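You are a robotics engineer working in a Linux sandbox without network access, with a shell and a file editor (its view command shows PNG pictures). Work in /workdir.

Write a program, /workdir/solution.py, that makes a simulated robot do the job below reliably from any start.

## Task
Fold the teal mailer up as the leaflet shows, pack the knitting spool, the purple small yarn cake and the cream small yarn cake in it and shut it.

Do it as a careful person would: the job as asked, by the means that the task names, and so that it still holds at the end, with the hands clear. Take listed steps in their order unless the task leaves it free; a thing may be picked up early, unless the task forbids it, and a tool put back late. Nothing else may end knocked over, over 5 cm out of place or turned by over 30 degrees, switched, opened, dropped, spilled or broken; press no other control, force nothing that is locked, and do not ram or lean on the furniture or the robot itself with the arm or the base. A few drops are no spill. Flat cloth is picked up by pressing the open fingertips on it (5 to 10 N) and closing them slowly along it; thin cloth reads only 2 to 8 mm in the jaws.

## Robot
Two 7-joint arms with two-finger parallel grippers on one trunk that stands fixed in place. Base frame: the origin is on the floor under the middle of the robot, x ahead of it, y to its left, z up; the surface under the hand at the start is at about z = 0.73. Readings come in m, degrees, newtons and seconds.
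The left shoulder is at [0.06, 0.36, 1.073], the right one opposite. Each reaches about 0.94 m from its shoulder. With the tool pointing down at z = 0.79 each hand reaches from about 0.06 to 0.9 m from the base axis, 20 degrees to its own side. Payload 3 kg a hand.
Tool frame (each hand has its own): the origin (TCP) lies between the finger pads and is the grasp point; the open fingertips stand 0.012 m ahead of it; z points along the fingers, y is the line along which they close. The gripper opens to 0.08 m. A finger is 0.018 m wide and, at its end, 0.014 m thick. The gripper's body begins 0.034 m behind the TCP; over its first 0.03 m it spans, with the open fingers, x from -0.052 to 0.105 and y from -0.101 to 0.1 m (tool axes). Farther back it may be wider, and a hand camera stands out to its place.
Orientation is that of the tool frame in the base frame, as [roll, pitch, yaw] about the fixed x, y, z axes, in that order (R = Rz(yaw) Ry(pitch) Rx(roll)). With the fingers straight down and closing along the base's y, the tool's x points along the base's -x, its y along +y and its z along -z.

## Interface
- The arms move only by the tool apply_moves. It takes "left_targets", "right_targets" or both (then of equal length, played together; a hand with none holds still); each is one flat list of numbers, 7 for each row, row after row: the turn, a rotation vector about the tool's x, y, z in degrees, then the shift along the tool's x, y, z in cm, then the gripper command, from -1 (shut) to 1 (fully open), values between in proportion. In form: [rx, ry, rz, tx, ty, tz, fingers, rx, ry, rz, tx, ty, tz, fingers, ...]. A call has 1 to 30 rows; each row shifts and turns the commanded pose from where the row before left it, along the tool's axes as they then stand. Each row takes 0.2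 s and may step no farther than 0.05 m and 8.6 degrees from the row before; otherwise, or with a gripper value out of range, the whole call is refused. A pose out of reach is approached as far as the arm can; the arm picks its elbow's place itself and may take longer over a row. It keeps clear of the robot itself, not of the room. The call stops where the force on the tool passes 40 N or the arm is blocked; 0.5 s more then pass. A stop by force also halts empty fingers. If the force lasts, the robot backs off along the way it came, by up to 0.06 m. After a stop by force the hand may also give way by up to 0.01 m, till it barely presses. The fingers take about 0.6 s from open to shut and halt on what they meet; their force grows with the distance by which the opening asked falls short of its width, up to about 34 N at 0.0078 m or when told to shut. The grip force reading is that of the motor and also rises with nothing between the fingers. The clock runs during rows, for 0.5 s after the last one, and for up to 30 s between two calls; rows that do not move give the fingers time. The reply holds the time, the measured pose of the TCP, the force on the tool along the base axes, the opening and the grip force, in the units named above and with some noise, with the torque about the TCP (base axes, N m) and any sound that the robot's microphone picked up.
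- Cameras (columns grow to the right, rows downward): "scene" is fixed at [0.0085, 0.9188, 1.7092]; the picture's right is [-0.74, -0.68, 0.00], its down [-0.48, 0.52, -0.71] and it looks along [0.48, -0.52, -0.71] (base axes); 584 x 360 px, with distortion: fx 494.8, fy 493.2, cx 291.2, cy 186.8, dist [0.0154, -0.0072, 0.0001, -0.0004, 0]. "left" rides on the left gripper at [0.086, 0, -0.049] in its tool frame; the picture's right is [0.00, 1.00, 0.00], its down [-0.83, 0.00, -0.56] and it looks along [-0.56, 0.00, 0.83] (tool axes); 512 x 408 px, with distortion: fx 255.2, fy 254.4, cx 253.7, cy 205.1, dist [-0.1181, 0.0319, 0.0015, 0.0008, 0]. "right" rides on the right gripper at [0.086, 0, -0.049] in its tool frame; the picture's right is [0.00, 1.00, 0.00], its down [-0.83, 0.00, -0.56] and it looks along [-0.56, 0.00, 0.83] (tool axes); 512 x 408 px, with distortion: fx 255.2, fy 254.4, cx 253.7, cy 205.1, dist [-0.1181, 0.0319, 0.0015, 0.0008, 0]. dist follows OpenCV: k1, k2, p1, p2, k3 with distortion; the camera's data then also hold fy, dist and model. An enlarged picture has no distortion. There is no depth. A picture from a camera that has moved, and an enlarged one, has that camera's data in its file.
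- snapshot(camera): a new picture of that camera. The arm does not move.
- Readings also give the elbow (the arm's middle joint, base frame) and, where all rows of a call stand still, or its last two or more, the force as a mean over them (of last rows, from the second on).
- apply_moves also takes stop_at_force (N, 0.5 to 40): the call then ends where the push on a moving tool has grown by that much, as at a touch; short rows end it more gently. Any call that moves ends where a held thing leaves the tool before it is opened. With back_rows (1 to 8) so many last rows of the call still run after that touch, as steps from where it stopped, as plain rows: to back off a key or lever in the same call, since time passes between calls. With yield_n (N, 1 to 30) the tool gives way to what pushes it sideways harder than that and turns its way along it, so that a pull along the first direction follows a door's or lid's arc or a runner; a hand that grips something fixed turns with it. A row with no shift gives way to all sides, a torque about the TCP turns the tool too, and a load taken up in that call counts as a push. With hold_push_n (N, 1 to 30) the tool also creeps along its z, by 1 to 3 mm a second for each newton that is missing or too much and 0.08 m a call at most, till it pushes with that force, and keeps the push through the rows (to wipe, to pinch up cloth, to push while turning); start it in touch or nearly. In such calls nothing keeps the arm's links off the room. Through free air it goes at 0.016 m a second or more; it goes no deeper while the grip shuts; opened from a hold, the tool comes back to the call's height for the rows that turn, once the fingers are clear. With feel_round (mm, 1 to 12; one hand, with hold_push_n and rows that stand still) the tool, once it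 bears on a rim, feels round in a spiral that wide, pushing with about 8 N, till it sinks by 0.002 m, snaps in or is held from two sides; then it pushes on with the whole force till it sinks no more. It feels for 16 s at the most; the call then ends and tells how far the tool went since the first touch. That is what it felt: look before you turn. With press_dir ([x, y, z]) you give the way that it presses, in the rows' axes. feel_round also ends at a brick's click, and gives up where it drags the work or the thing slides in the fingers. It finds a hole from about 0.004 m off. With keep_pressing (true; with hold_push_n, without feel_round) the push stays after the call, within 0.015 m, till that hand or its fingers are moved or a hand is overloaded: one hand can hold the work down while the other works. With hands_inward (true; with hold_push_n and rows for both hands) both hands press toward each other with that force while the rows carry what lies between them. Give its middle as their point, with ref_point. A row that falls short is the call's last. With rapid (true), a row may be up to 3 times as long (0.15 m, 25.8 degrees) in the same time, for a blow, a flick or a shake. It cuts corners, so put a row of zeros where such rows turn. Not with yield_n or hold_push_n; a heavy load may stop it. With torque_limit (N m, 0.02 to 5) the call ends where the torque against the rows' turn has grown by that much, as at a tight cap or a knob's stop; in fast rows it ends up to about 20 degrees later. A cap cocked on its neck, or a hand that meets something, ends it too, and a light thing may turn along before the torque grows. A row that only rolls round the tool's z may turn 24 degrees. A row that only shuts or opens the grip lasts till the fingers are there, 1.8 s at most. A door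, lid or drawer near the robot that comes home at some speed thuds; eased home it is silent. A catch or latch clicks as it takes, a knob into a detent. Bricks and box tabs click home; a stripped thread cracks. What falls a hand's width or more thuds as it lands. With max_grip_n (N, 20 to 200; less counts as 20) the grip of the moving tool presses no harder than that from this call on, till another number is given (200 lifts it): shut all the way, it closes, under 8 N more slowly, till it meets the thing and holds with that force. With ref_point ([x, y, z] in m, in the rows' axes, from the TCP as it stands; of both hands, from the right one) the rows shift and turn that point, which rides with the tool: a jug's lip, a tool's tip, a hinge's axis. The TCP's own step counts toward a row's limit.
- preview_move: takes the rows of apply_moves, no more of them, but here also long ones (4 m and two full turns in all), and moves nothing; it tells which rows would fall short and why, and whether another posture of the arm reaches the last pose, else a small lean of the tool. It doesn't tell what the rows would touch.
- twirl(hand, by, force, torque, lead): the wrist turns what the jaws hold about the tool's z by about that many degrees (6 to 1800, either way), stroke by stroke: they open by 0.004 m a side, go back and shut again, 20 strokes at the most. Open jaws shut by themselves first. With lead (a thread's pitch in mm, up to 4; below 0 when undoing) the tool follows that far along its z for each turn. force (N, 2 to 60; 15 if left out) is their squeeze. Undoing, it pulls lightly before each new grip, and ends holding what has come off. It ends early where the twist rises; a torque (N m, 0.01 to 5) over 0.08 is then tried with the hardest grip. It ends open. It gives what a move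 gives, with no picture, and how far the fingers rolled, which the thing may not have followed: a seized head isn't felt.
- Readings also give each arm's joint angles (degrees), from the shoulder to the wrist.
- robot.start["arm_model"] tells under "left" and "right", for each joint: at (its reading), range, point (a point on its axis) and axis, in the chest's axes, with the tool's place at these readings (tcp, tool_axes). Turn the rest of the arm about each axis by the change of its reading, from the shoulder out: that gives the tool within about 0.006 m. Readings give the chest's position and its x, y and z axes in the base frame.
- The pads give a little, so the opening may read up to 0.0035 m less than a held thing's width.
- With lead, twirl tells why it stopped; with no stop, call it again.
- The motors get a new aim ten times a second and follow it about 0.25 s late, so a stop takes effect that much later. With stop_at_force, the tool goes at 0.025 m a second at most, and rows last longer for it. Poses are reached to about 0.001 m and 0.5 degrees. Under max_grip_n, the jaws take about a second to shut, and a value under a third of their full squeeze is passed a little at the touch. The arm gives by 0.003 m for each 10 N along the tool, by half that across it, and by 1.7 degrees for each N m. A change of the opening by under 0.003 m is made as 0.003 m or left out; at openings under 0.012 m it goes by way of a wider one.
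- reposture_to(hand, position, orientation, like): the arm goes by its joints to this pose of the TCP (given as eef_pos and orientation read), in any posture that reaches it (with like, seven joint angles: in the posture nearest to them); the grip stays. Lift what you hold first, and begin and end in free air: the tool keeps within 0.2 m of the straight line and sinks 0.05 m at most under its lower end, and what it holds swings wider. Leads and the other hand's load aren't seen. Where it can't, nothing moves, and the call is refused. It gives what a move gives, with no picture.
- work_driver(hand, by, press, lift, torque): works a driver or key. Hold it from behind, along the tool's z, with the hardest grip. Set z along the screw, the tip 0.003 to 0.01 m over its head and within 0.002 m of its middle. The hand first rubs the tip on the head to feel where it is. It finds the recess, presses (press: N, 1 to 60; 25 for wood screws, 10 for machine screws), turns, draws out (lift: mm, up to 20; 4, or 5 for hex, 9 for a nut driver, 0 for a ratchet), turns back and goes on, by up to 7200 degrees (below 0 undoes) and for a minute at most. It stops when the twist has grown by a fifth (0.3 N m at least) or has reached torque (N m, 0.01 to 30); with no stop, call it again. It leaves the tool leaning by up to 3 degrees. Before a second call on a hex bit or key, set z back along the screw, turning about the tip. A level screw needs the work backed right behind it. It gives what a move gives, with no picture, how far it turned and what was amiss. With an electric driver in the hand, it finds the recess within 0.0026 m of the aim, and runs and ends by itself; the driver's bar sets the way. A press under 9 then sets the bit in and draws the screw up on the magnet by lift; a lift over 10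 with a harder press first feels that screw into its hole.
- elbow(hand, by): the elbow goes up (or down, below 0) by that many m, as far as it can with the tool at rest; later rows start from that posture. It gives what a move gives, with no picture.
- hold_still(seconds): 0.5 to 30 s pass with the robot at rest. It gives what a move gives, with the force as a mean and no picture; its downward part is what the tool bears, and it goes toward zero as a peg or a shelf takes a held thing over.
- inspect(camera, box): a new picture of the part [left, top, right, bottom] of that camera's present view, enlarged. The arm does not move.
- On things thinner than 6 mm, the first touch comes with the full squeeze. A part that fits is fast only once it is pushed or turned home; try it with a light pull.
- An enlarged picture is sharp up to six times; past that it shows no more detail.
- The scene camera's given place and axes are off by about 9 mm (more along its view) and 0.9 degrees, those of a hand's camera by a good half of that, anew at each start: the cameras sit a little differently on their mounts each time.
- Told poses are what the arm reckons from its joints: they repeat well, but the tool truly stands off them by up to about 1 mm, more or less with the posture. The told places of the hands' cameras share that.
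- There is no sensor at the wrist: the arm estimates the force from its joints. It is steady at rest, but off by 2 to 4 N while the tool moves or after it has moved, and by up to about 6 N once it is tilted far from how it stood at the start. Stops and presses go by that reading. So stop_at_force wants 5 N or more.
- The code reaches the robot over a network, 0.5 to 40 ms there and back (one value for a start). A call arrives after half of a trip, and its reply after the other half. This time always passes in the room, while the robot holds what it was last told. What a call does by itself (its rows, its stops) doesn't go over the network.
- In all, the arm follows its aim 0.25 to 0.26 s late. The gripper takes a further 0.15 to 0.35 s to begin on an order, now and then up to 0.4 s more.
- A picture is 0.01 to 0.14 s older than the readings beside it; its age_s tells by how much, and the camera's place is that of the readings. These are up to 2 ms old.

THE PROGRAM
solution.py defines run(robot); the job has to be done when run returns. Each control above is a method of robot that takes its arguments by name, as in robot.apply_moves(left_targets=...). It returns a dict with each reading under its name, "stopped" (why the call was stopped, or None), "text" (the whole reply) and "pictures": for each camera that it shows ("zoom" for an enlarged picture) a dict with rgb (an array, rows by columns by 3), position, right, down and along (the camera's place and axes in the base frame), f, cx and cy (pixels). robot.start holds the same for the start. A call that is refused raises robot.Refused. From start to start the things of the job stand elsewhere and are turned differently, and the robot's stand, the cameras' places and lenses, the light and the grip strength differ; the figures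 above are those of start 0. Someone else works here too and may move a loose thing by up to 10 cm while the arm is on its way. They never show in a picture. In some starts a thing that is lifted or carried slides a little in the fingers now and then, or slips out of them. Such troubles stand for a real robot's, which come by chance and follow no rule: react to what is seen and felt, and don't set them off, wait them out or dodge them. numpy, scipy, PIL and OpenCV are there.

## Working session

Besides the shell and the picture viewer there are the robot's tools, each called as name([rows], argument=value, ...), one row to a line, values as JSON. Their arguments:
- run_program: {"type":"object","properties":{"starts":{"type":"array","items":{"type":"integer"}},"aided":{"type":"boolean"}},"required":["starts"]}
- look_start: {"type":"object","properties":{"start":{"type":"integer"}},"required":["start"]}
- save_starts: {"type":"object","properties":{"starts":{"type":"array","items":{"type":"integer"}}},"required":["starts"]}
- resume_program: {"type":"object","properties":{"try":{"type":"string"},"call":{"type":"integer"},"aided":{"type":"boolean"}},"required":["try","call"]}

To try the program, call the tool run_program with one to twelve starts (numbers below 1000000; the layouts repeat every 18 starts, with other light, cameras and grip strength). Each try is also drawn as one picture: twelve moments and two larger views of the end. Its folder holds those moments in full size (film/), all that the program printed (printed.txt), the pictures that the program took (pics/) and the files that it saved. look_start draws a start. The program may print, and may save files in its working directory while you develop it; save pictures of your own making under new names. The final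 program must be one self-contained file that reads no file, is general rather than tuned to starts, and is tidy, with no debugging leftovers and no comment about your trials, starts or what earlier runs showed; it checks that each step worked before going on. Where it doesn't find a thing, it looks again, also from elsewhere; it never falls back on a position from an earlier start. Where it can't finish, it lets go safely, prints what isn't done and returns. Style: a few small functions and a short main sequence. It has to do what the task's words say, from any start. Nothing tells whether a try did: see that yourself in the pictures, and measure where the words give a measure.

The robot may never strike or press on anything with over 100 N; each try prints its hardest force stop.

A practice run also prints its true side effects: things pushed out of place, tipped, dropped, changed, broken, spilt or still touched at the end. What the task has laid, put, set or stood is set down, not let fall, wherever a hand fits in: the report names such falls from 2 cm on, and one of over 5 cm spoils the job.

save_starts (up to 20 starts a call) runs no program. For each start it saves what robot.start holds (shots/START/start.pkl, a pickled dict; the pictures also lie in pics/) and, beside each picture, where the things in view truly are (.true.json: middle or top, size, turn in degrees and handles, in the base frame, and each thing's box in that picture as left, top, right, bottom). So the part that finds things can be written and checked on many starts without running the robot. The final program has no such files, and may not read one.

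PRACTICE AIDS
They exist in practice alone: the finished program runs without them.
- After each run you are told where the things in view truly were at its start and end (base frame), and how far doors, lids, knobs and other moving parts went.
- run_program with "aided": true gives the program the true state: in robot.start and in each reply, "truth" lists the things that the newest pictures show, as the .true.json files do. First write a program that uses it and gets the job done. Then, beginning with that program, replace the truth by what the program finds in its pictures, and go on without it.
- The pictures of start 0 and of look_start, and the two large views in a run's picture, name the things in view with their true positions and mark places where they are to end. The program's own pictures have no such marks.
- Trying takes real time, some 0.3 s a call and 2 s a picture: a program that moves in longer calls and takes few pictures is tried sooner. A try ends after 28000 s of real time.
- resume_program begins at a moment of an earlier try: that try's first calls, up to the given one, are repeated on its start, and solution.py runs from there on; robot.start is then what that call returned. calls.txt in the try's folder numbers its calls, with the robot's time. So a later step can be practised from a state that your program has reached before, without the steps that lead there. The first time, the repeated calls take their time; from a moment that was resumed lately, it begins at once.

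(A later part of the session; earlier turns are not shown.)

```bash
cd /workdir; ls; ls dev runs; cat dev/core.py dev/aid.py
```

```text
dev
pics
runs
shots
solution.py
start0
v
dev:
aid.py
core.py
e1.py
e10.py
e2.py
e3.py
e4.py
e5.py
e6.py
e7.py
e8.py
e9.py
e9b.py
geo.py
layouts.py
lib0.py
ops.py
rect.py
sim.py
t0.py
t1.py

runs:
002_start0
003_start0
004_start0
005_start0
006_start0
007_start0
008_start0
009_start0
010_start0
011_start0
012_start0
013_start13
014_start13
015_start13
016_start13
017_start13
018_start13
019_start13
020_start13
import numpy as np
import cv2
from scipy.spatial.transform import Rotation as Rot

HANDS = ('left', 'right')
TABLE = 0.73
TIP = 12.4


class Trouble(Exception):
    pass


def rot(axis, degrees):
    return Rot.from_euler(axis, degrees, degrees=True).as_matrix()


def cs(degrees):
    return np.array([np.cos(np.radians(degrees)), np.sin(np.radians(degrees))])


def attitude(camera, lean=0.0, toward=0.0):
    """Fingers down, the camera on the side `camera` (degrees), the wrist leaning toward `toward`."""
    swing = Rot.from_rotvec(np.append(cs(toward + 90), 0) * lean, degrees=True).as_matrix()
    return swing @ rot('z', camera) @ np.diag([1.0, -1.0, -1.0])


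def split(hand, R):
    """An attitude as lean vector and heading, the heading within the wrist's range."""
    axis = np.cross([0, 0, -1], R[:, 2])
    swing = axis / max(np.linalg.norm(axis), 1e-12) * np.degrees(np.arctan2(np.linalg.norm(axis), -R[2, 2]))
    x = Rot.from_rotvec(-swing, degrees=True).apply(R[:, 0])
    low = -60 if hand == 'left' else 60
    return np.append(swing[:2], (np.degrees(np.arctan2(x[1], x[0])) - low) % 360 + low)


def join(a):
    return Rot.from_rotvec([a[0], a[1], 0], degrees=True).as_matrix() @ attitude(a[2])


class Rig:
    """Both arms. A way point is (TCP position, attitude, opening in mm)."""

    def __init__(self, robot):
        self.robot, self.reply = robot, robot.start
        self.aim = {h: (self.pos(h), self.att(h), min(self.width(h), 80)) for h in HANDS}

    def pos(self, hand):
        return np.array(self.reply[hand + '_eef_pos'])

    def att(self, hand):
        return Rot.from_euler('xyz', self.reply[hand + '_orientation'], degrees=True).as_matrix()

    def width(self, hand):
        return 1000 * self.reply[hand + '_gripper_width']

    def force(self, hand):
        return np.array(self.reply[hand + '_ft_force'])

    def move(self, step=45.0, turn=8.0, **ways):
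        options = {k: ways.pop(k) for k in list(ways) if k not in HANDS}
        ways = {h: w if isinstance(w, list) else [w] for h, w in ways.items()}
        legs = max(map(len, ways.values()))
        ways = {h: [self.aim[h]] + w + w[-1:] * (legs - len(w)) for h, w in ways.items()}
        rows = {h: [] for h in ways}
        for i in range(legs):
            ends = {h: [np.r_[1000 * p, split(h, R), w] for p, R, w in ways[h][i:i + 2]] for h in ways}
            n = max(max(np.linalg.norm((b - a)[:3]) / step, np.linalg.norm((b - a)[3:6]) / turn)
                    for a, b in ends.values())
            n = max(1, int(np.ceil(n - 1e-6)))
            for h, (a, b) in ends.items():
                for k in range(n):
                    p, q = a + (b - a) * k / n, a + (b - a) * (k + 1) / n
                    R = join(p[3:6])
                    spin = Rot.from_matrix(R.T @ join(q[3:6])).as_rotvec(degrees=True)
                    rows[h].append([*spin, *(R.T @ (q - p)[:3] / 10), np.clip(q[6] / 40 - 1, -1, 1)])
        for k in range(0, len(next(iter(rows.values()))), 30):
            self.reply = self.robot.apply_moves(
                **{h + '_targets': np.ravel(r[k:k + 30]).tolist() for h, r in rows.items()}, **options)
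            short = [line for line in self.reply['text'].split('\n') if 'out of reach' in line]
            if self.reply['stopped'] or short:
                for h in ways:
                    self.aim[h] = (self.pos(h), self.att(h), 40 * (rows[h][k][6] + 1))
                raise Trouble(self.reply['stopped'] or short[0])
        for h in ways:
            self.aim[h] = ways[h][-1]

    def wait(self, seconds):
        self.reply = self.robot.hold_still(seconds=seconds)

    def shifted(self, hand, mm=(0, 0, 0), width=None):
        p, R, w = self.aim[hand]
        return p + np.array(mm) / 1000, R, w if width is None else width


class Mailer:
    """The mailer's place and fold angles. Its frame: u to its right, v toward the lid, z up; mm."""

    def __init__(self, centre, yaw):
        self.centre, self.yaw, self.angles = np.array([centre[0], centre[1], TABLE]), yaw, {}

    def world(self, point):
        return self.centre + np.asarray(point, float) @ rot('z', self.yaw).T / 1000

    def local(self, point):
        return 1000 * (point - self.centre) @ rot('z', self.yaw)

    def at(self, point, R, width, tool=(0, 0, TIP)):
        """The way point that puts the tool's point `tool` at `point`."""
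        R = rot('z', self.yaw) @ R
        return self.world(point) - R @ np.array(tool) / 1000, R, width
np.set_printoptions(precision=1, suppress=True, linewidth=200)
def things(r):
    t=r.get('truth'); t=t['things'] if isinstance(t,dict) else t
    return {e['name']:e for e in t}
def truth(rig,box=None,cams=('scene',),tag=None,move=True):
    T={}
    for c in cams: T.update(things(rig.robot.snapshot(camera=c)))
    m=T.get('teal mailer')
    if box is None: box=Mailer(m['centre'],m['yaw'])
    if m and move:
        box.centre[:2]=m['centre'][:2]; box.yaw=m['yaw']
        for n in ('right outer wall','left outer wall'):
            ax=T.get('teal mailer '+n,{}).get('axis')
            if ax and abs(np.hypot(*ax[:2])-1)<0.01:
                a=np.degrees(np.arctan2(ax[1],ax[0]))+(90 if n[0]=='r' else -90)
                d=(a-box.yaw+180)%360-180
                if abs(d)<0.8: box.yaw+=d; break
    A={k[12:]:e['now'] for k,e in T.items() if 'now' in e}; box.angles.update(A)
    if tag is not None:
        sh=lambda k:''.join(w[0] for w in k.split()) if k!='lid' else k
        print('>>',tag,'t',rig.reply['clock'],m and (np.round(m['centre'],4).tolist(),round(float(box.yaw),1),m['tilt']),' '.join(f'{sh(k)}={v}' for k,v in sorted(A.items()) if abs(v)>0.9),
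              'F',*[np.round(rig.force(h)@rot('z',box.yaw),1) for h in HANDS],'w',*[round(rig.width(h),1) for h in HANDS])
    return box
def err(rig,box,h): return (1000*(rig.pos(h)-rig.aim[h][0]))@rot('z',box.yaw)
```

```bash
cd /workdir; cat dev/ops.py; cat dev/t1.py
```

```text
def drag(rig, box, centre, yaw):
    R = attitude(180)
    rig.move(left=box.at([0, 0, 150], R, 80))
    rig.move(left=box.at([0, 0, 10], R, 80))
    rig.move(left=box.at([0, 0, -2], R, 80), step=3)
    box.centre[:2], box.yaw = centre, yaw
    rig.move(left=box.at([0, 0, -2], R, 80), step=10, turn=4)
    rig.move(left=box.at([0, 0, 10], R, 80), step=4)
    rig.move(left=box.at([0, 0, 150], R, 80))


def hold_down(rig, box, hand, spot, R, tool=(0, 0, TIP), depth=9.0):
    rig.move(**{hand: box.at([*spot, 110], R, 80, tool)})
    rig.move(**{hand: box.at([*spot, 8], R, 80, tool)})
    rig.move(step=3, **{hand: box.at([*spot, 2.6 - depth], R, 80, tool)})


def let_go(rig, hand, height=130):
    rig.move(step=4, **{hand: rig.shifted(hand, (0, 0, 14))})
    rig.move(**{hand: rig.shifted(hand, (0, 0, height))})


class Flap:
    """A panel that lies flat and turns up about a crease, worked by the outer face of one finger."""

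    def __init__(self, box, hand, hinge, out, length, camera, width):
        self.box, self.hand, self.length, self.width = box, hand, length, width
        self.hinge, self.out, self.R = np.array([*hinge, 1.3]), np.append(cs(out), 0), attitude(camera)
        self.tool = (0, -np.sign(self.R[:, 1] @ self.out) * (width / 2 + 14), TIP)

    def at(self, ahead, up):
        return self.box.at(self.hinge + ahead * self.out + [0, 0, up], self.R, self.width, self.tool)

    def arc(self, angle, squeeze=0.0, below=0.0):
        c, s = cs(angle)
        if angle > 90:
            return self.at((self.length - below) * c + 1.3 * s - squeeze, (self.length - below) * s - 1.3 * c)
        return self.at((self.length - squeeze) * c + 1.3 * s, (self.length - squeeze) * s - 1.3 * c - below)


def prise(rig, flap, angle, squeeze, curl=0.0):
    """Lift a flat panel by the friction of a finger on its edge."""
    hand, length = flap.hand, flap.length
    rig.move(**{hand: flap.at(length + 8, 110)})
    rig.move(**{hand: flap.at(length + 8, 6)})
    rig.move(step=3, **{hand: [flap.at(length + 4, -2.3), flap.at(length - squeeze, -2.3)]})
    steps = np.linspace(0, angle, int(np.radians(angle) * length / 5) + 2)[1:]
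    rig.move(step=8, **{hand: [flap.arc(a, squeeze + curl * a / angle) for a in steps]})
    log('prised')
    rig.move(step=8, **{hand: [flap.arc(angle - 8, -2), flap.arc(angle - 15, -10), flap.arc(angle / 3, -20)]})
    log('released')


def fold_over(rig, flap, start, angle, seconds):
    hand = flap.hand
    rig.move(**{hand: flap.arc(start, -14, 9)})
    steps = np.linspace(start, angle, int((angle - start) / 7) + 2)
    rig.move(step=40, **{hand: [flap.arc(a, 1.5, 9) for a in steps]})
    if seconds:
        rig.wait(seconds)
    log('over')
    rig.move(step=40, **{hand: [flap.arc(a, -3, 9) for a in np.arange(angle - 8, 0.4 * angle, -10)]})
    log('released')


def front_wall(rig, box):
    hold_down(rig, box, 'left', (-30, 35), attitude(-90, 40, 90), (-8, 0, TIP), 10)
    log('held')
    flap = Flap(box, 'right', (38, -56.5), -90, 54.5, 0, 80)
    prise(rig, flap, 70, 6.5)
    fold_over(rig, flap, 28, 150, 6)
    rig.move(right=[flap.at(45, 45), flap.at(80, 150)])
    let_go(rig, 'left')


def back_wall(rig, box):
    rig.move(left=box.at([40, 278, 150], attitude(180), 0))
    hold_down(rig, box, 'right', (180, 0), attitude(0, 15, 0), (3, 0, TIP))
    log('held')
    flap = Flap(box, 'left', (40, 56.5), 90, 213.5, 180, 0)
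    prise(rig, flap, 40, 4.5, 2)
    fold_over(rig, flap, 12, 100, 0)
    def way(v, z, lean): return box.at([25, v, z], attitude(90, lean, 90), 0, (-8, 0, TIP))
    rig.move(left=[flap.arc(38, -50), way(290, 130, 0), way(240, 60, 42), way(160, 48, 42)])
    arc = [way(56.5 + 47 * c + 1.3 * s - 1.5, 1.3 + 47 * s - 1.3 * c, np.interp(a, [100, 150], [42, 15]))
           for a in range(90, 151, 6) for c, s in [cs(a)]]
    rig.move(left=arc, step=12)
    rig.wait(6)
    log('over')
    rig.move(left=arc[::-1] + [way(110, 48, 42)], step=12)
    log('released')
    rig.move(left=way(170, 150, 20))
    let_go(rig, 'right')


def crease_side(rig, box, s):
    worker, holder = ('right', 'left')[::s]
    hold_down(rig, box, holder, (-30 * s, -4), attitude(-90, 8, -90), (0, 0, TIP - 0.8))
    log('held')
    flap = Flap(box, worker, (s * 149, 0), 90 - 90 * s, 58.7, -90, 80)
    prise(rig, flap, 80, 5.5, 1)
    fold_over(rig, flap, 30, 100, 0)
    rig.move(**{worker: flap.at(80, 150)})
    let_go(rig, holder)
import sys,time; sys.path.insert(0,'dev'); from sim import Sim
for f in('core','aid','ops'): exec(open(f'dev/{f}.py').read())
s=Sim(film=0); rig=Rig(s); B=truth(rig); log=s.report
front_wall(rig,B); back_wall(rig,B)
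rig.move(left=B.at([-100,100,280],attitude(-90),80),right=B.at([220,0,150],attitude(-90),80))
rig.move(left=B.at([-30,-4,280],attitude(-90),80))
crease_side(rig,B,1)
```

```bash
cd /workdir; cat dev/sim.py
```

```text
"""Local stand-in: blank + two floating compliant hands. Same call interface as the robot (subset)."""
import numpy as np, mujoco, cv2
from scipy.spatial.transform import Rotation as Rot
from scipy.spatial import ConvexHull
T=2.6
def rect(a,b,c,d): return [(a,c),(b,c),(b,d),(a,d)]
def panels():
    # name,parent,origin(mm, flat mailer frame),axis,polygon(flat frame),crease length
    P=[('base',None,(0,0),None,rect(-93.4,93.4,-56.5,56.5),0)]
    P.append(('front wall','base',(0,-56.5),(-1,0,0),rect(-90.5,90.5,-111,-56.5),181))
    P.append(('back wall','base',(0,56.5),(1,0,0),rect(-90.5,90.5,56.5,111.5),181))
    P.append(('lid','back wall',(0,111.5),(1,0,0),rect(-82,82,111.5,221.2),164))
    P.append(('tuck flap','lid',(0,221.2),(1,0,0),[(-77.5,221.2),(77.5,221.2),(77.5,250),(72,264),(57,270),(-57,270),(-72,264),(-77.5,250)],155))
    for s,n in((1,'right'),(-1,'left')):
        m=lambda Q:[(s*a,b) for a,b in Q]; ax=(0,-s,0)
        for t,w in((-1,'front'),(1,'back')):
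            P.append((f'{n} {w} ear',f'{w} wall',(s*90,t*85),ax,[(s*a,t*b) for a,b in[(90,59.5),(139,59.5),(142,62.5),(142,95),(116,109),(90,110)]],50))
        P.append((f'{n} outer wall','base',(s*93.4,0),ax,m(rect(93.4,148.3,-58,58)),113))
        P.append((f'{n} wall top',f'{n} outer wall',(s*148.3,0),ax,m(rect(148.3,155,-54,54)),108))
        P.append((f'{n} inner wall',f'{n} wall top',(s*155,0),ax,m([(155,-54),(207.7,-51),(207.7,51),(155,54)]),108))
        P.append((f'{n} lid wing','lid',(s*81.9,165),ax,m([(81.9,114.5),(92,117.5),(100,124.5),(114,142.5),(124,163.5),(127,180),(126,196),(81.9,213.5)]),99))
    return P
def mesh(name,V): return f'<mesh name="{name}" vertex="{" ".join("%.6f"%(x/1000) for v in V for x in v)}"/>'
def sym(L): return [(sx*x,y,z) for x,y,z in L for sx in(1,-1)]
FINGER={'tip':sym([(6,0.3,12.4),(6,13,12.4),(8.6,0,10),(8.6,14,10),(6.5,14,11.6),(6.5,0,11.9),(8.7,0,-5.6),(8.7,14,-5.6)]),
 'mid':sym([(8.7,8,-5.6),(8.7,14,-5.6),(10.5,17,-22.6),(10.5,25,-22.6)]),
 'root':sym([(10.5,10,-20),(10.5,25,-22.6),(10.5,10,-34),(10.5,25,-34)])}
def box(a,b,c,d,e,f): return [(x,y,z) for x in(a,b) for y in(c,d) for z in(e,f)]
def cube(c,h,tilt): 
    R=Rot.from_euler('y',tilt,degrees=True).as_matrix(); return [np.array(c)+R@np.array(v) for v in box(-h,h,-h,h,-h,h)]
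HAND={'body':sym([(x,s*y,z) for x,y,z in[(18,96,-33.6),(21,102,-42),(28,102,-85),(31,60,-100),(26,100,-100)] for s in(1,-1)]),
 'box':box(-52,-29,-14,14,-79,-39),'camera':cube((89,0,-59),13,-34),
 'stalk':[(x+dx,y,z+dz) for x,z in((25,-85),(80,-63)) for dx,dz in((2,-6),(-2,6)) for y in(-6,6)],
 'wrist':[(50*np.cos(a),50*np.sin(a),z) for a in np.arange(12)*np.pi/6 for z in(-103,-260)]}
DOWN=np.diag([-1.,1,-1])
class Refused(Exception): pass
class Sim:
    Refused=Refused
    def __init__(s,c=(0.55,0.18),yaw=-45,mu=1.0,mu_card=0.4,mu_table=0.25,My=1.0,ratio=0.625,hard=0.15,preset=None,film=0):
        s.P=panels(); s.My=My; s.ratio=ratio; s.hard=hard; s.film=film; s.frames=[]
        A=[];D={p[0]:p for p in s.P}
        def body(p):
            n,par,o,ax,poly,L=p; po=D[par][2] if par else None
            A.append(mesh(n,[(a-o[0],b-o[1],z) for a,b in poly for z in(-T/2,T/2)]))
            if par is None: x=f'<body name="{n}" pos="{c[0]} {c[1]} {0.73+T/2000}" euler="0 0 {yaw}"><freejoint/>'
            else:
                rng='-100 100' if 'top' in n or 'inner' in n else '-150 185'
                x=f'<body name="{n}" pos="{(o[0]-po[0])/1000} {(o[1]-po[1])/1000} 0"><joint name="{n}" axis="{ax[0]} {ax[1]} 0" range="{rng}" armature="2e-5" damping="{L*1.5e-5}" solreffriction="0.004 1" solimpfriction="0.99 0.999 0.001"/>'
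            x+=f'<geom name="{n}" type="mesh" mesh="{n}" density="190" friction="{mu_card}" contype="1" conaffinity="7"/>'
            return x+''.join(body(q) for q in s.P if q[1]==n)+'</body>'
        X=body(s.P[0]); act=''
        for k,V in {**FINGER,**HAND}.items(): A.append(mesh('m'+k,V))
        for h,ct in(('left',2),('right',4)):
            att=f'contype="{ct}" conaffinity="{7-ct}" priority="2" density="0"'
            X+=f'<body name="{h}" gravcomp="1"><inertial pos="0 0 0" mass="2" diaginertia="0.02 0.02 0.02"/>'
            for i,a in enumerate(('1 0 0','0 1 0','0 0 1')):
                X+=f'<joint name="{h}{i}" type="slide" axis="{a}" frictionloss="1.2"/>'; act+=f'<position joint="{h}{i}" kp="2400" kv="140"/>'
            for i,a in enumerate(('1 0 0','0 1 0','0 0 1')):
                X+=f'<joint name="{h}{i+3}" axis="{a}"/>'; act+=f'<position joint="{h}{i+3}" kp="34" kv="1.6"/>'
            X+=f'<body name="{h}tool" quat="0 0 1 0">'+''.join(f'<geom name="{h} {k}" type="mesh" mesh="m{k}" friction="0.6" {att}/>' for k in HAND)
            for f,q in(('a','1 0 0 0'),('b','0 0 0 1')):
                X+=f'<body quat="{q}" gravcomp="1"><inertial pos="0 0 0" mass="0.1" diaginertia="1e-4 1e-4 1e-4"/><joint name="{h}{f}" type="slide" axis="0 1 0" range="0 0.04" armature="0.3"/>'
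                X+=''.join(f'<geom name="{h} {k} {f}" type="mesh" mesh="m{k}" friction="{mu}" {att}/>' for k in FINGER)+'</body>'
                act+=f'<position joint="{h}{f}" kp="8700" kv="150" forcerange="-34 34"/>'
            X+='</body></body>'
        xml=f'''<mujoco><option timestep="0.001" integrator="implicitfast" cone="elliptic" impratio="20"><flag multiccd="enable"/></option>
        <default><geom solref="0.004 1" solimp="0.97 0.995 0.001"/></default><asset>{"".join(A)}</asset><worldbody>
        <geom name="table" type="plane" size="2 2 1" pos="0 0 0.73" friction="{mu_table}" priority="1" contype="1" conaffinity="7"/>{X}</worldbody>
        <equality><joint joint1="lefta" joint2="leftb" solref="0.004 1"/><joint joint1="righta" joint2="rightb" solref="0.004 1"/></equality>
        <contact><exclude body1="left outer wall" body2="left inner wall"/><exclude body1="right outer wall" body2="right inner wall"/></contact><actuator>{act}</actuator></mujoco>'''
        s.m=m=mujoco.MjModel.from_xml_string(xml); s.d=d=mujoco.MjData(m)
        s.names=[p[0] for p in s.P[1:]]; s.L=np.array([p[5] for p in s.P[1:]])/1000
        s.j=np.array([m.joint(n).id for n in s.names]); s.q=m.jnt_qposadr[s.j]; s.v=m.jnt_dofadr[s.j]
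        s.rest=np.zeros(len(s.j)); s.peak=np.zeros(len(s.j))
        for n,(peak,now) in (preset or {}).items():
            for i,k in enumerate(s.names):
                if k.endswith(n): s.peak[i]=peak; s.rest[i]=ratio*(peak-18); d.qpos[s.q[i]]=np.radians(now)
        s.cmd={}; s.t=0; s.touch={}; s.near=(1,'')
        for h,p in(('left',(0.45,0.45,1.0)),('right',(0.45,-0.25,1.0))):
            s.cmd[h]=np.array(list(p)+[0,0,0,0.04,0.04]); a=m.jnt_qposadr[m.joint(h+'0').id]; d.qpos[a:a+8]=s.cmd[h]
        s.hulls=[]
        for g in range(1,m.ngeom):
            k=m.geom_dataid[g]; V=m.mesh_vert[m.mesh_vertadr[k]:m.mesh_vertadr[k]+m.mesh_vertnum[k]].astype(float); s.hulls.append((g,V,ConvexHull(V)))
        s.parts={h:[m.geom(f'{h} {k}').id for k in HAND]+[m.geom(f'{h} {k} {f}').id for k in FINGER for f in'ab'] for h in s.cmd}
        s.advance(0.3); s.start=s.reply()
    def law(s,dt):
        th=np.degrees(s.d.qpos[s.q]); s.peak=np.maximum(s.peak,np.abs(th))
        a=np.abs(th); sg=np.sign(th); full=np.maximum(s.ratio*(a-18),0.8*s.ratio*(a-15)).clip(0); quick=(0.8*s.ratio*(a-15)).clip(0)
        r=s.rest*sg; r=np.where((quick>r)&(quick>0),quick,r); r=np.where((full>r)&(full>0),r+(full-r)*dt/4,r); s.rest=np.where(sg==0,s.rest,r*sg)
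        pk=np.maximum(s.peak,15); k=s.My*s.L*(1+s.hard*(pk-15)/75)/np.radians(pk-0.8*s.ratio*(pk-15))
        s.m.jnt_stiffness[s.j]=k; s.m.qpos_spring[s.q]=np.radians(s.rest); s.m.dof_frictionloss[s.v]=k*np.radians(0.11*np.abs(s.rest))+1e-5
    def advance(s,sec,goal=None):
        n=int(round(sec/0.01)); c0={h:v.copy() for h,v in s.cmd.items()}
        for i in range(n):
            for h,v in (goal or {}).items():
                s.cmd[h][:6]=c0[h][:6]+(v[:6]-c0[h][:6])*(i+1)/n
                s.cmd[h][6:]+=np.clip(v[6:]-s.cmd[h][6:],-0.0007,0.0007)
            s.d.ctrl[:]=np.r_[s.cmd['left'],s.cmd['right']]; s.law(0.01); mujoco.mj_step(s.m,s.d,10); s.t+=0.01
            if i%5==0: s.watch()
            if s.film and int(s.t/s.film+1e-6)>int((s.t-0.01)/s.film+1e-6): s.frames.append(s.draw())
    def watch(s):
        f=np.zeros(6); S={}
        for i in range(s.d.ncon):
            c=s.d.contact[i]; a,b=s.m.geom(c.geom1).name,s.m.geom(c.geom2).name
            if 'table' in(a,b) and (a in s.names+['base'] or b in s.names+['base']): continue
            mujoco.mj_contactForce(s.m,s.d,i,f); k=' | '.join(sorted((a,b)))
            S[k]=S.get(k,0)+f[0]
        for k,v in S.items():
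            if v>0.1: s.touch[k]=max(s.touch.get(k,0),v)
        if int(round(s.t*100))%20<5:
            for a in s.parts['left']:
                for b in s.parts['right']:
                    x=mujoco.mj_geomDistance(s.m,s.d,a,b,0.06,None)
                    if 0<abs(x)<s.near[0] and x<0.06: s.near=(x,s.m.geom(a).name+' | '+s.m.geom(b).name)
    def report(s,tag=''):
        sh=lambda k:k.replace('left ','L').replace('right ','R').replace(' wall','').replace(' | ','|')
        print(f'[{tag}] t={s.t:.0f}',*[f'{sh(k)}={v}' for k,v in s.angles().items()],s.pose()); print('     ',*[f'{sh(k)}:{v:.1f}' for k,v in s.touch.items()],'hands %.0f %s'%(s.near[0]*1000,s.near[1])); s.touch={}; s.near=(1,'')
    def angles(s): return {n:int(round(np.degrees(s.d.qpos[q]))) for n,q in zip(s.names,s.q) if abs(s.d.qpos[q])>0.03}
    def pose(s):
        R=s.d.body('base').xmat.reshape(3,3); return [round(float(x),1) for x in list(s.d.qpos[:3]*1000)+[np.degrees(np.arctan2(R[1,0],R[0,0])),np.degrees(np.arccos(min(1,R[2,2])))]]
    def reply(s):
        r={'clock':round(s.t,1),'stopped':None,'text':'','pictures':{'left':None,'right':None,'scene':None}}
        for i,h in enumerate(('left','right')):
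            b=s.d.body(h+'tool'); r[h+'_eef_pos']=list(b.xpos); r[h+'_orientation']=list(Rot.from_matrix(b.xmat.reshape(3,3)).as_euler('xyz',degrees=True))
            r[h+'_ft_force']=list(-s.d.actuator_force[8*i:8*i+3]); r[h+'_gripper_width']=round(float(s.d.joint(h+'a').qpos[0]+s.d.joint(h+'b').qpos[0]),4); r[h+'_grasp_force']=float(-s.d.actuator_force[8*i+6])
        p=s.pose(); r['truth']=[dict(name='teal mailer',centre=[x/1000 for x in p[:3]],yaw=p[3],tilt=p[4])]+[dict(name='teal mailer '+n,now=round(float(np.degrees(s.d.qpos[q])),1),pivot=list(s.d.body(n).xpos)) for n,q in zip(s.names,s.q)]
        return r
    def apply_moves(s,left_targets=None,right_targets=None,**kw):
        W={h:np.reshape(t,(-1,7)) for h,t in(('left',left_targets),('right',right_targets)) if t is not None}; goal={}
        for k in range(len(next(iter(W.values())))):
            for h,w in W.items():
                v=s.cmd[h]; R=Rot.from_euler('XYZ',v[3:6]).as_matrix()@DOWN
                assert np.linalg.norm(w[k,3:6])<=5.001 and (np.linalg.norm(w[k,:3])<=8.601),w[k]
                p=v[:3]+R@w[k,3:6]/100; e=Rot.from_matrix(R@Rot.from_rotvec(w[k,:3],degrees=True).as_matrix()@DOWN.T).as_euler('XYZ')
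                e[2]=v[5]+(e[2]-v[5]+np.pi)%(2*np.pi)-np.pi; g=(w[k,6]+1)*0.02-(0.004 if w[k,6]<-0.999 else 0); goal[h]=np.r_[p,e,g,g]
            s.advance(0.2,goal)
        s.advance(0.5,goal); return s.reply()
    def hold_still(s,seconds): s.advance(seconds); return s.reply()
    def snapshot(s,camera): return s.reply()
    def draw(s,views=((1,0,0.0),(0,-1,0.0),(0.01,-0.2,1)),size=(330,270),scale=700):
        out=[]; B=s.d.body('base'); yaw=np.radians(s.pose()[3]); M=Rot.from_euler('z',yaw).as_matrix(); c=np.r_[B.xpos[:2],0.73]
        for e in getattr(s,'views',views):
            e=np.array(e,float); e/=np.linalg.norm(e); r=np.cross([0,0,1],e); r/=np.linalg.norm(r); up=np.cross(e,r); W,H=size
            zb=np.full((H,W),-9.0); im=np.full((H,W,3),245,np.uint8); cy=H-12 if e[2]<0.3 else H*0.6
            for g,V,h in s.hulls:
                Rg=M.T@s.d.geom_xmat[g].reshape(3,3); Q=V@Rg.T+M.T@(s.d.geom_xpos[g]-c); N=h.equations[:,:3]@Rg.T
                x=W/2+scale*Q@r; y=cy-scale*Q@up; z=Q@e; n=s.m.geom(g).name
                col=np.array((150,160,30) if n in s.names+['base'] else (90,90,230) if n.startswith('left') else (230,140,90))
                if 'ear' in n or 'wing' in n: col=np.array((60,190,150))
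                for f,nn in zip(h.simplices,N):
                    if nn@e<1e-3: continue
                    x0,x1,y0,y1=max(int(x[f].min()),0),min(int(x[f].max())+2,W),max(int(y[f].min()),0),min(int(y[f].max())+2,H)
                    if x0>=x1 or y0>=y1: continue
                    mk=np.zeros((y1-y0,x1-x0),np.uint8); cv2.fillConvexPoly(mk,np.int32(np.c_[x[f]-x0,y[f]-y0]*16),1,shift=4)
                    yy,xx=np.mgrid[y0:y1,x0:x1]; zz=np.clip(z[f[0]]-((xx-x[f[0]])*(nn@r)-(yy-y[f[0]])*(nn@up))/scale/(nn@e),z[f].min(),z[f].max())
                    k=(mk>0)&(zz>zb[y0:y1,x0:x1]); zb[y0:y1,x0:x1][k]=zz[k]; im[y0:y1,x0:x1][k]=col*(0.55+0.45*abs(nn@(e*0.6+up*0.7+r*0.39)))
            out.append(im)
        im=np.vstack(out); cv2.putText(im,'%.1f'%s.t,(3,14),0,0.5,(0,0,0)); return im
    def save(s,name,n=5):
        F=s.frames; idx=np.linspace(0,len(F)-1,min(n,len(F))).round().astype(int); cv2.imwrite(name,np.hstack([F[i] for i in idx]))
```

```bash
cd /workdir; ls v pics start0/pics shots/0 shots/0/pics runs/020_start13 runs/020_start13/*/ | head -120
```

```text
pics:

runs/020_start13:
calls.txt
film
film.png
pics
printed.txt
solution.py

runs/020_start13/film/:
00_58s.png
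01_64s.png
02_70s.png
03_102s.png
04_136s.png
05_145s.png
06_186s.png
07_197s.png
08_208s.png
09_219s.png
10_232s.png
11_242s.png

runs/020_start13/pics/:
142_left.json
142_left.png
144_left.json
144_left.png
147_left.json
147_left.png
151_left.json
151_left.png
154_left.json
154_left.png
157_left.json
157_left.png
160_left.json
160_left.png
166_left.json
166_left.png
169_left.json
169_left.png
172_left.json
172_left.png
175_left.json
175_left.png
178_left.json
178_left.png

shots/0:
pics
start.pkl

shots/0/pics:
000_left.json
000_left.png
000_left.true.json
000_right.json
000_right.png
000_right.true.json
000_scene.json
000_scene.png
000_scene.true.json

start0/pics:
000_left.json
000_left.png
000_right.json
000_right.png
000_scene.json
000_scene.png

v:
a.png
blank.png
grip.png
layouts.png
s0.png
scenes0.png
scenes1.png
```

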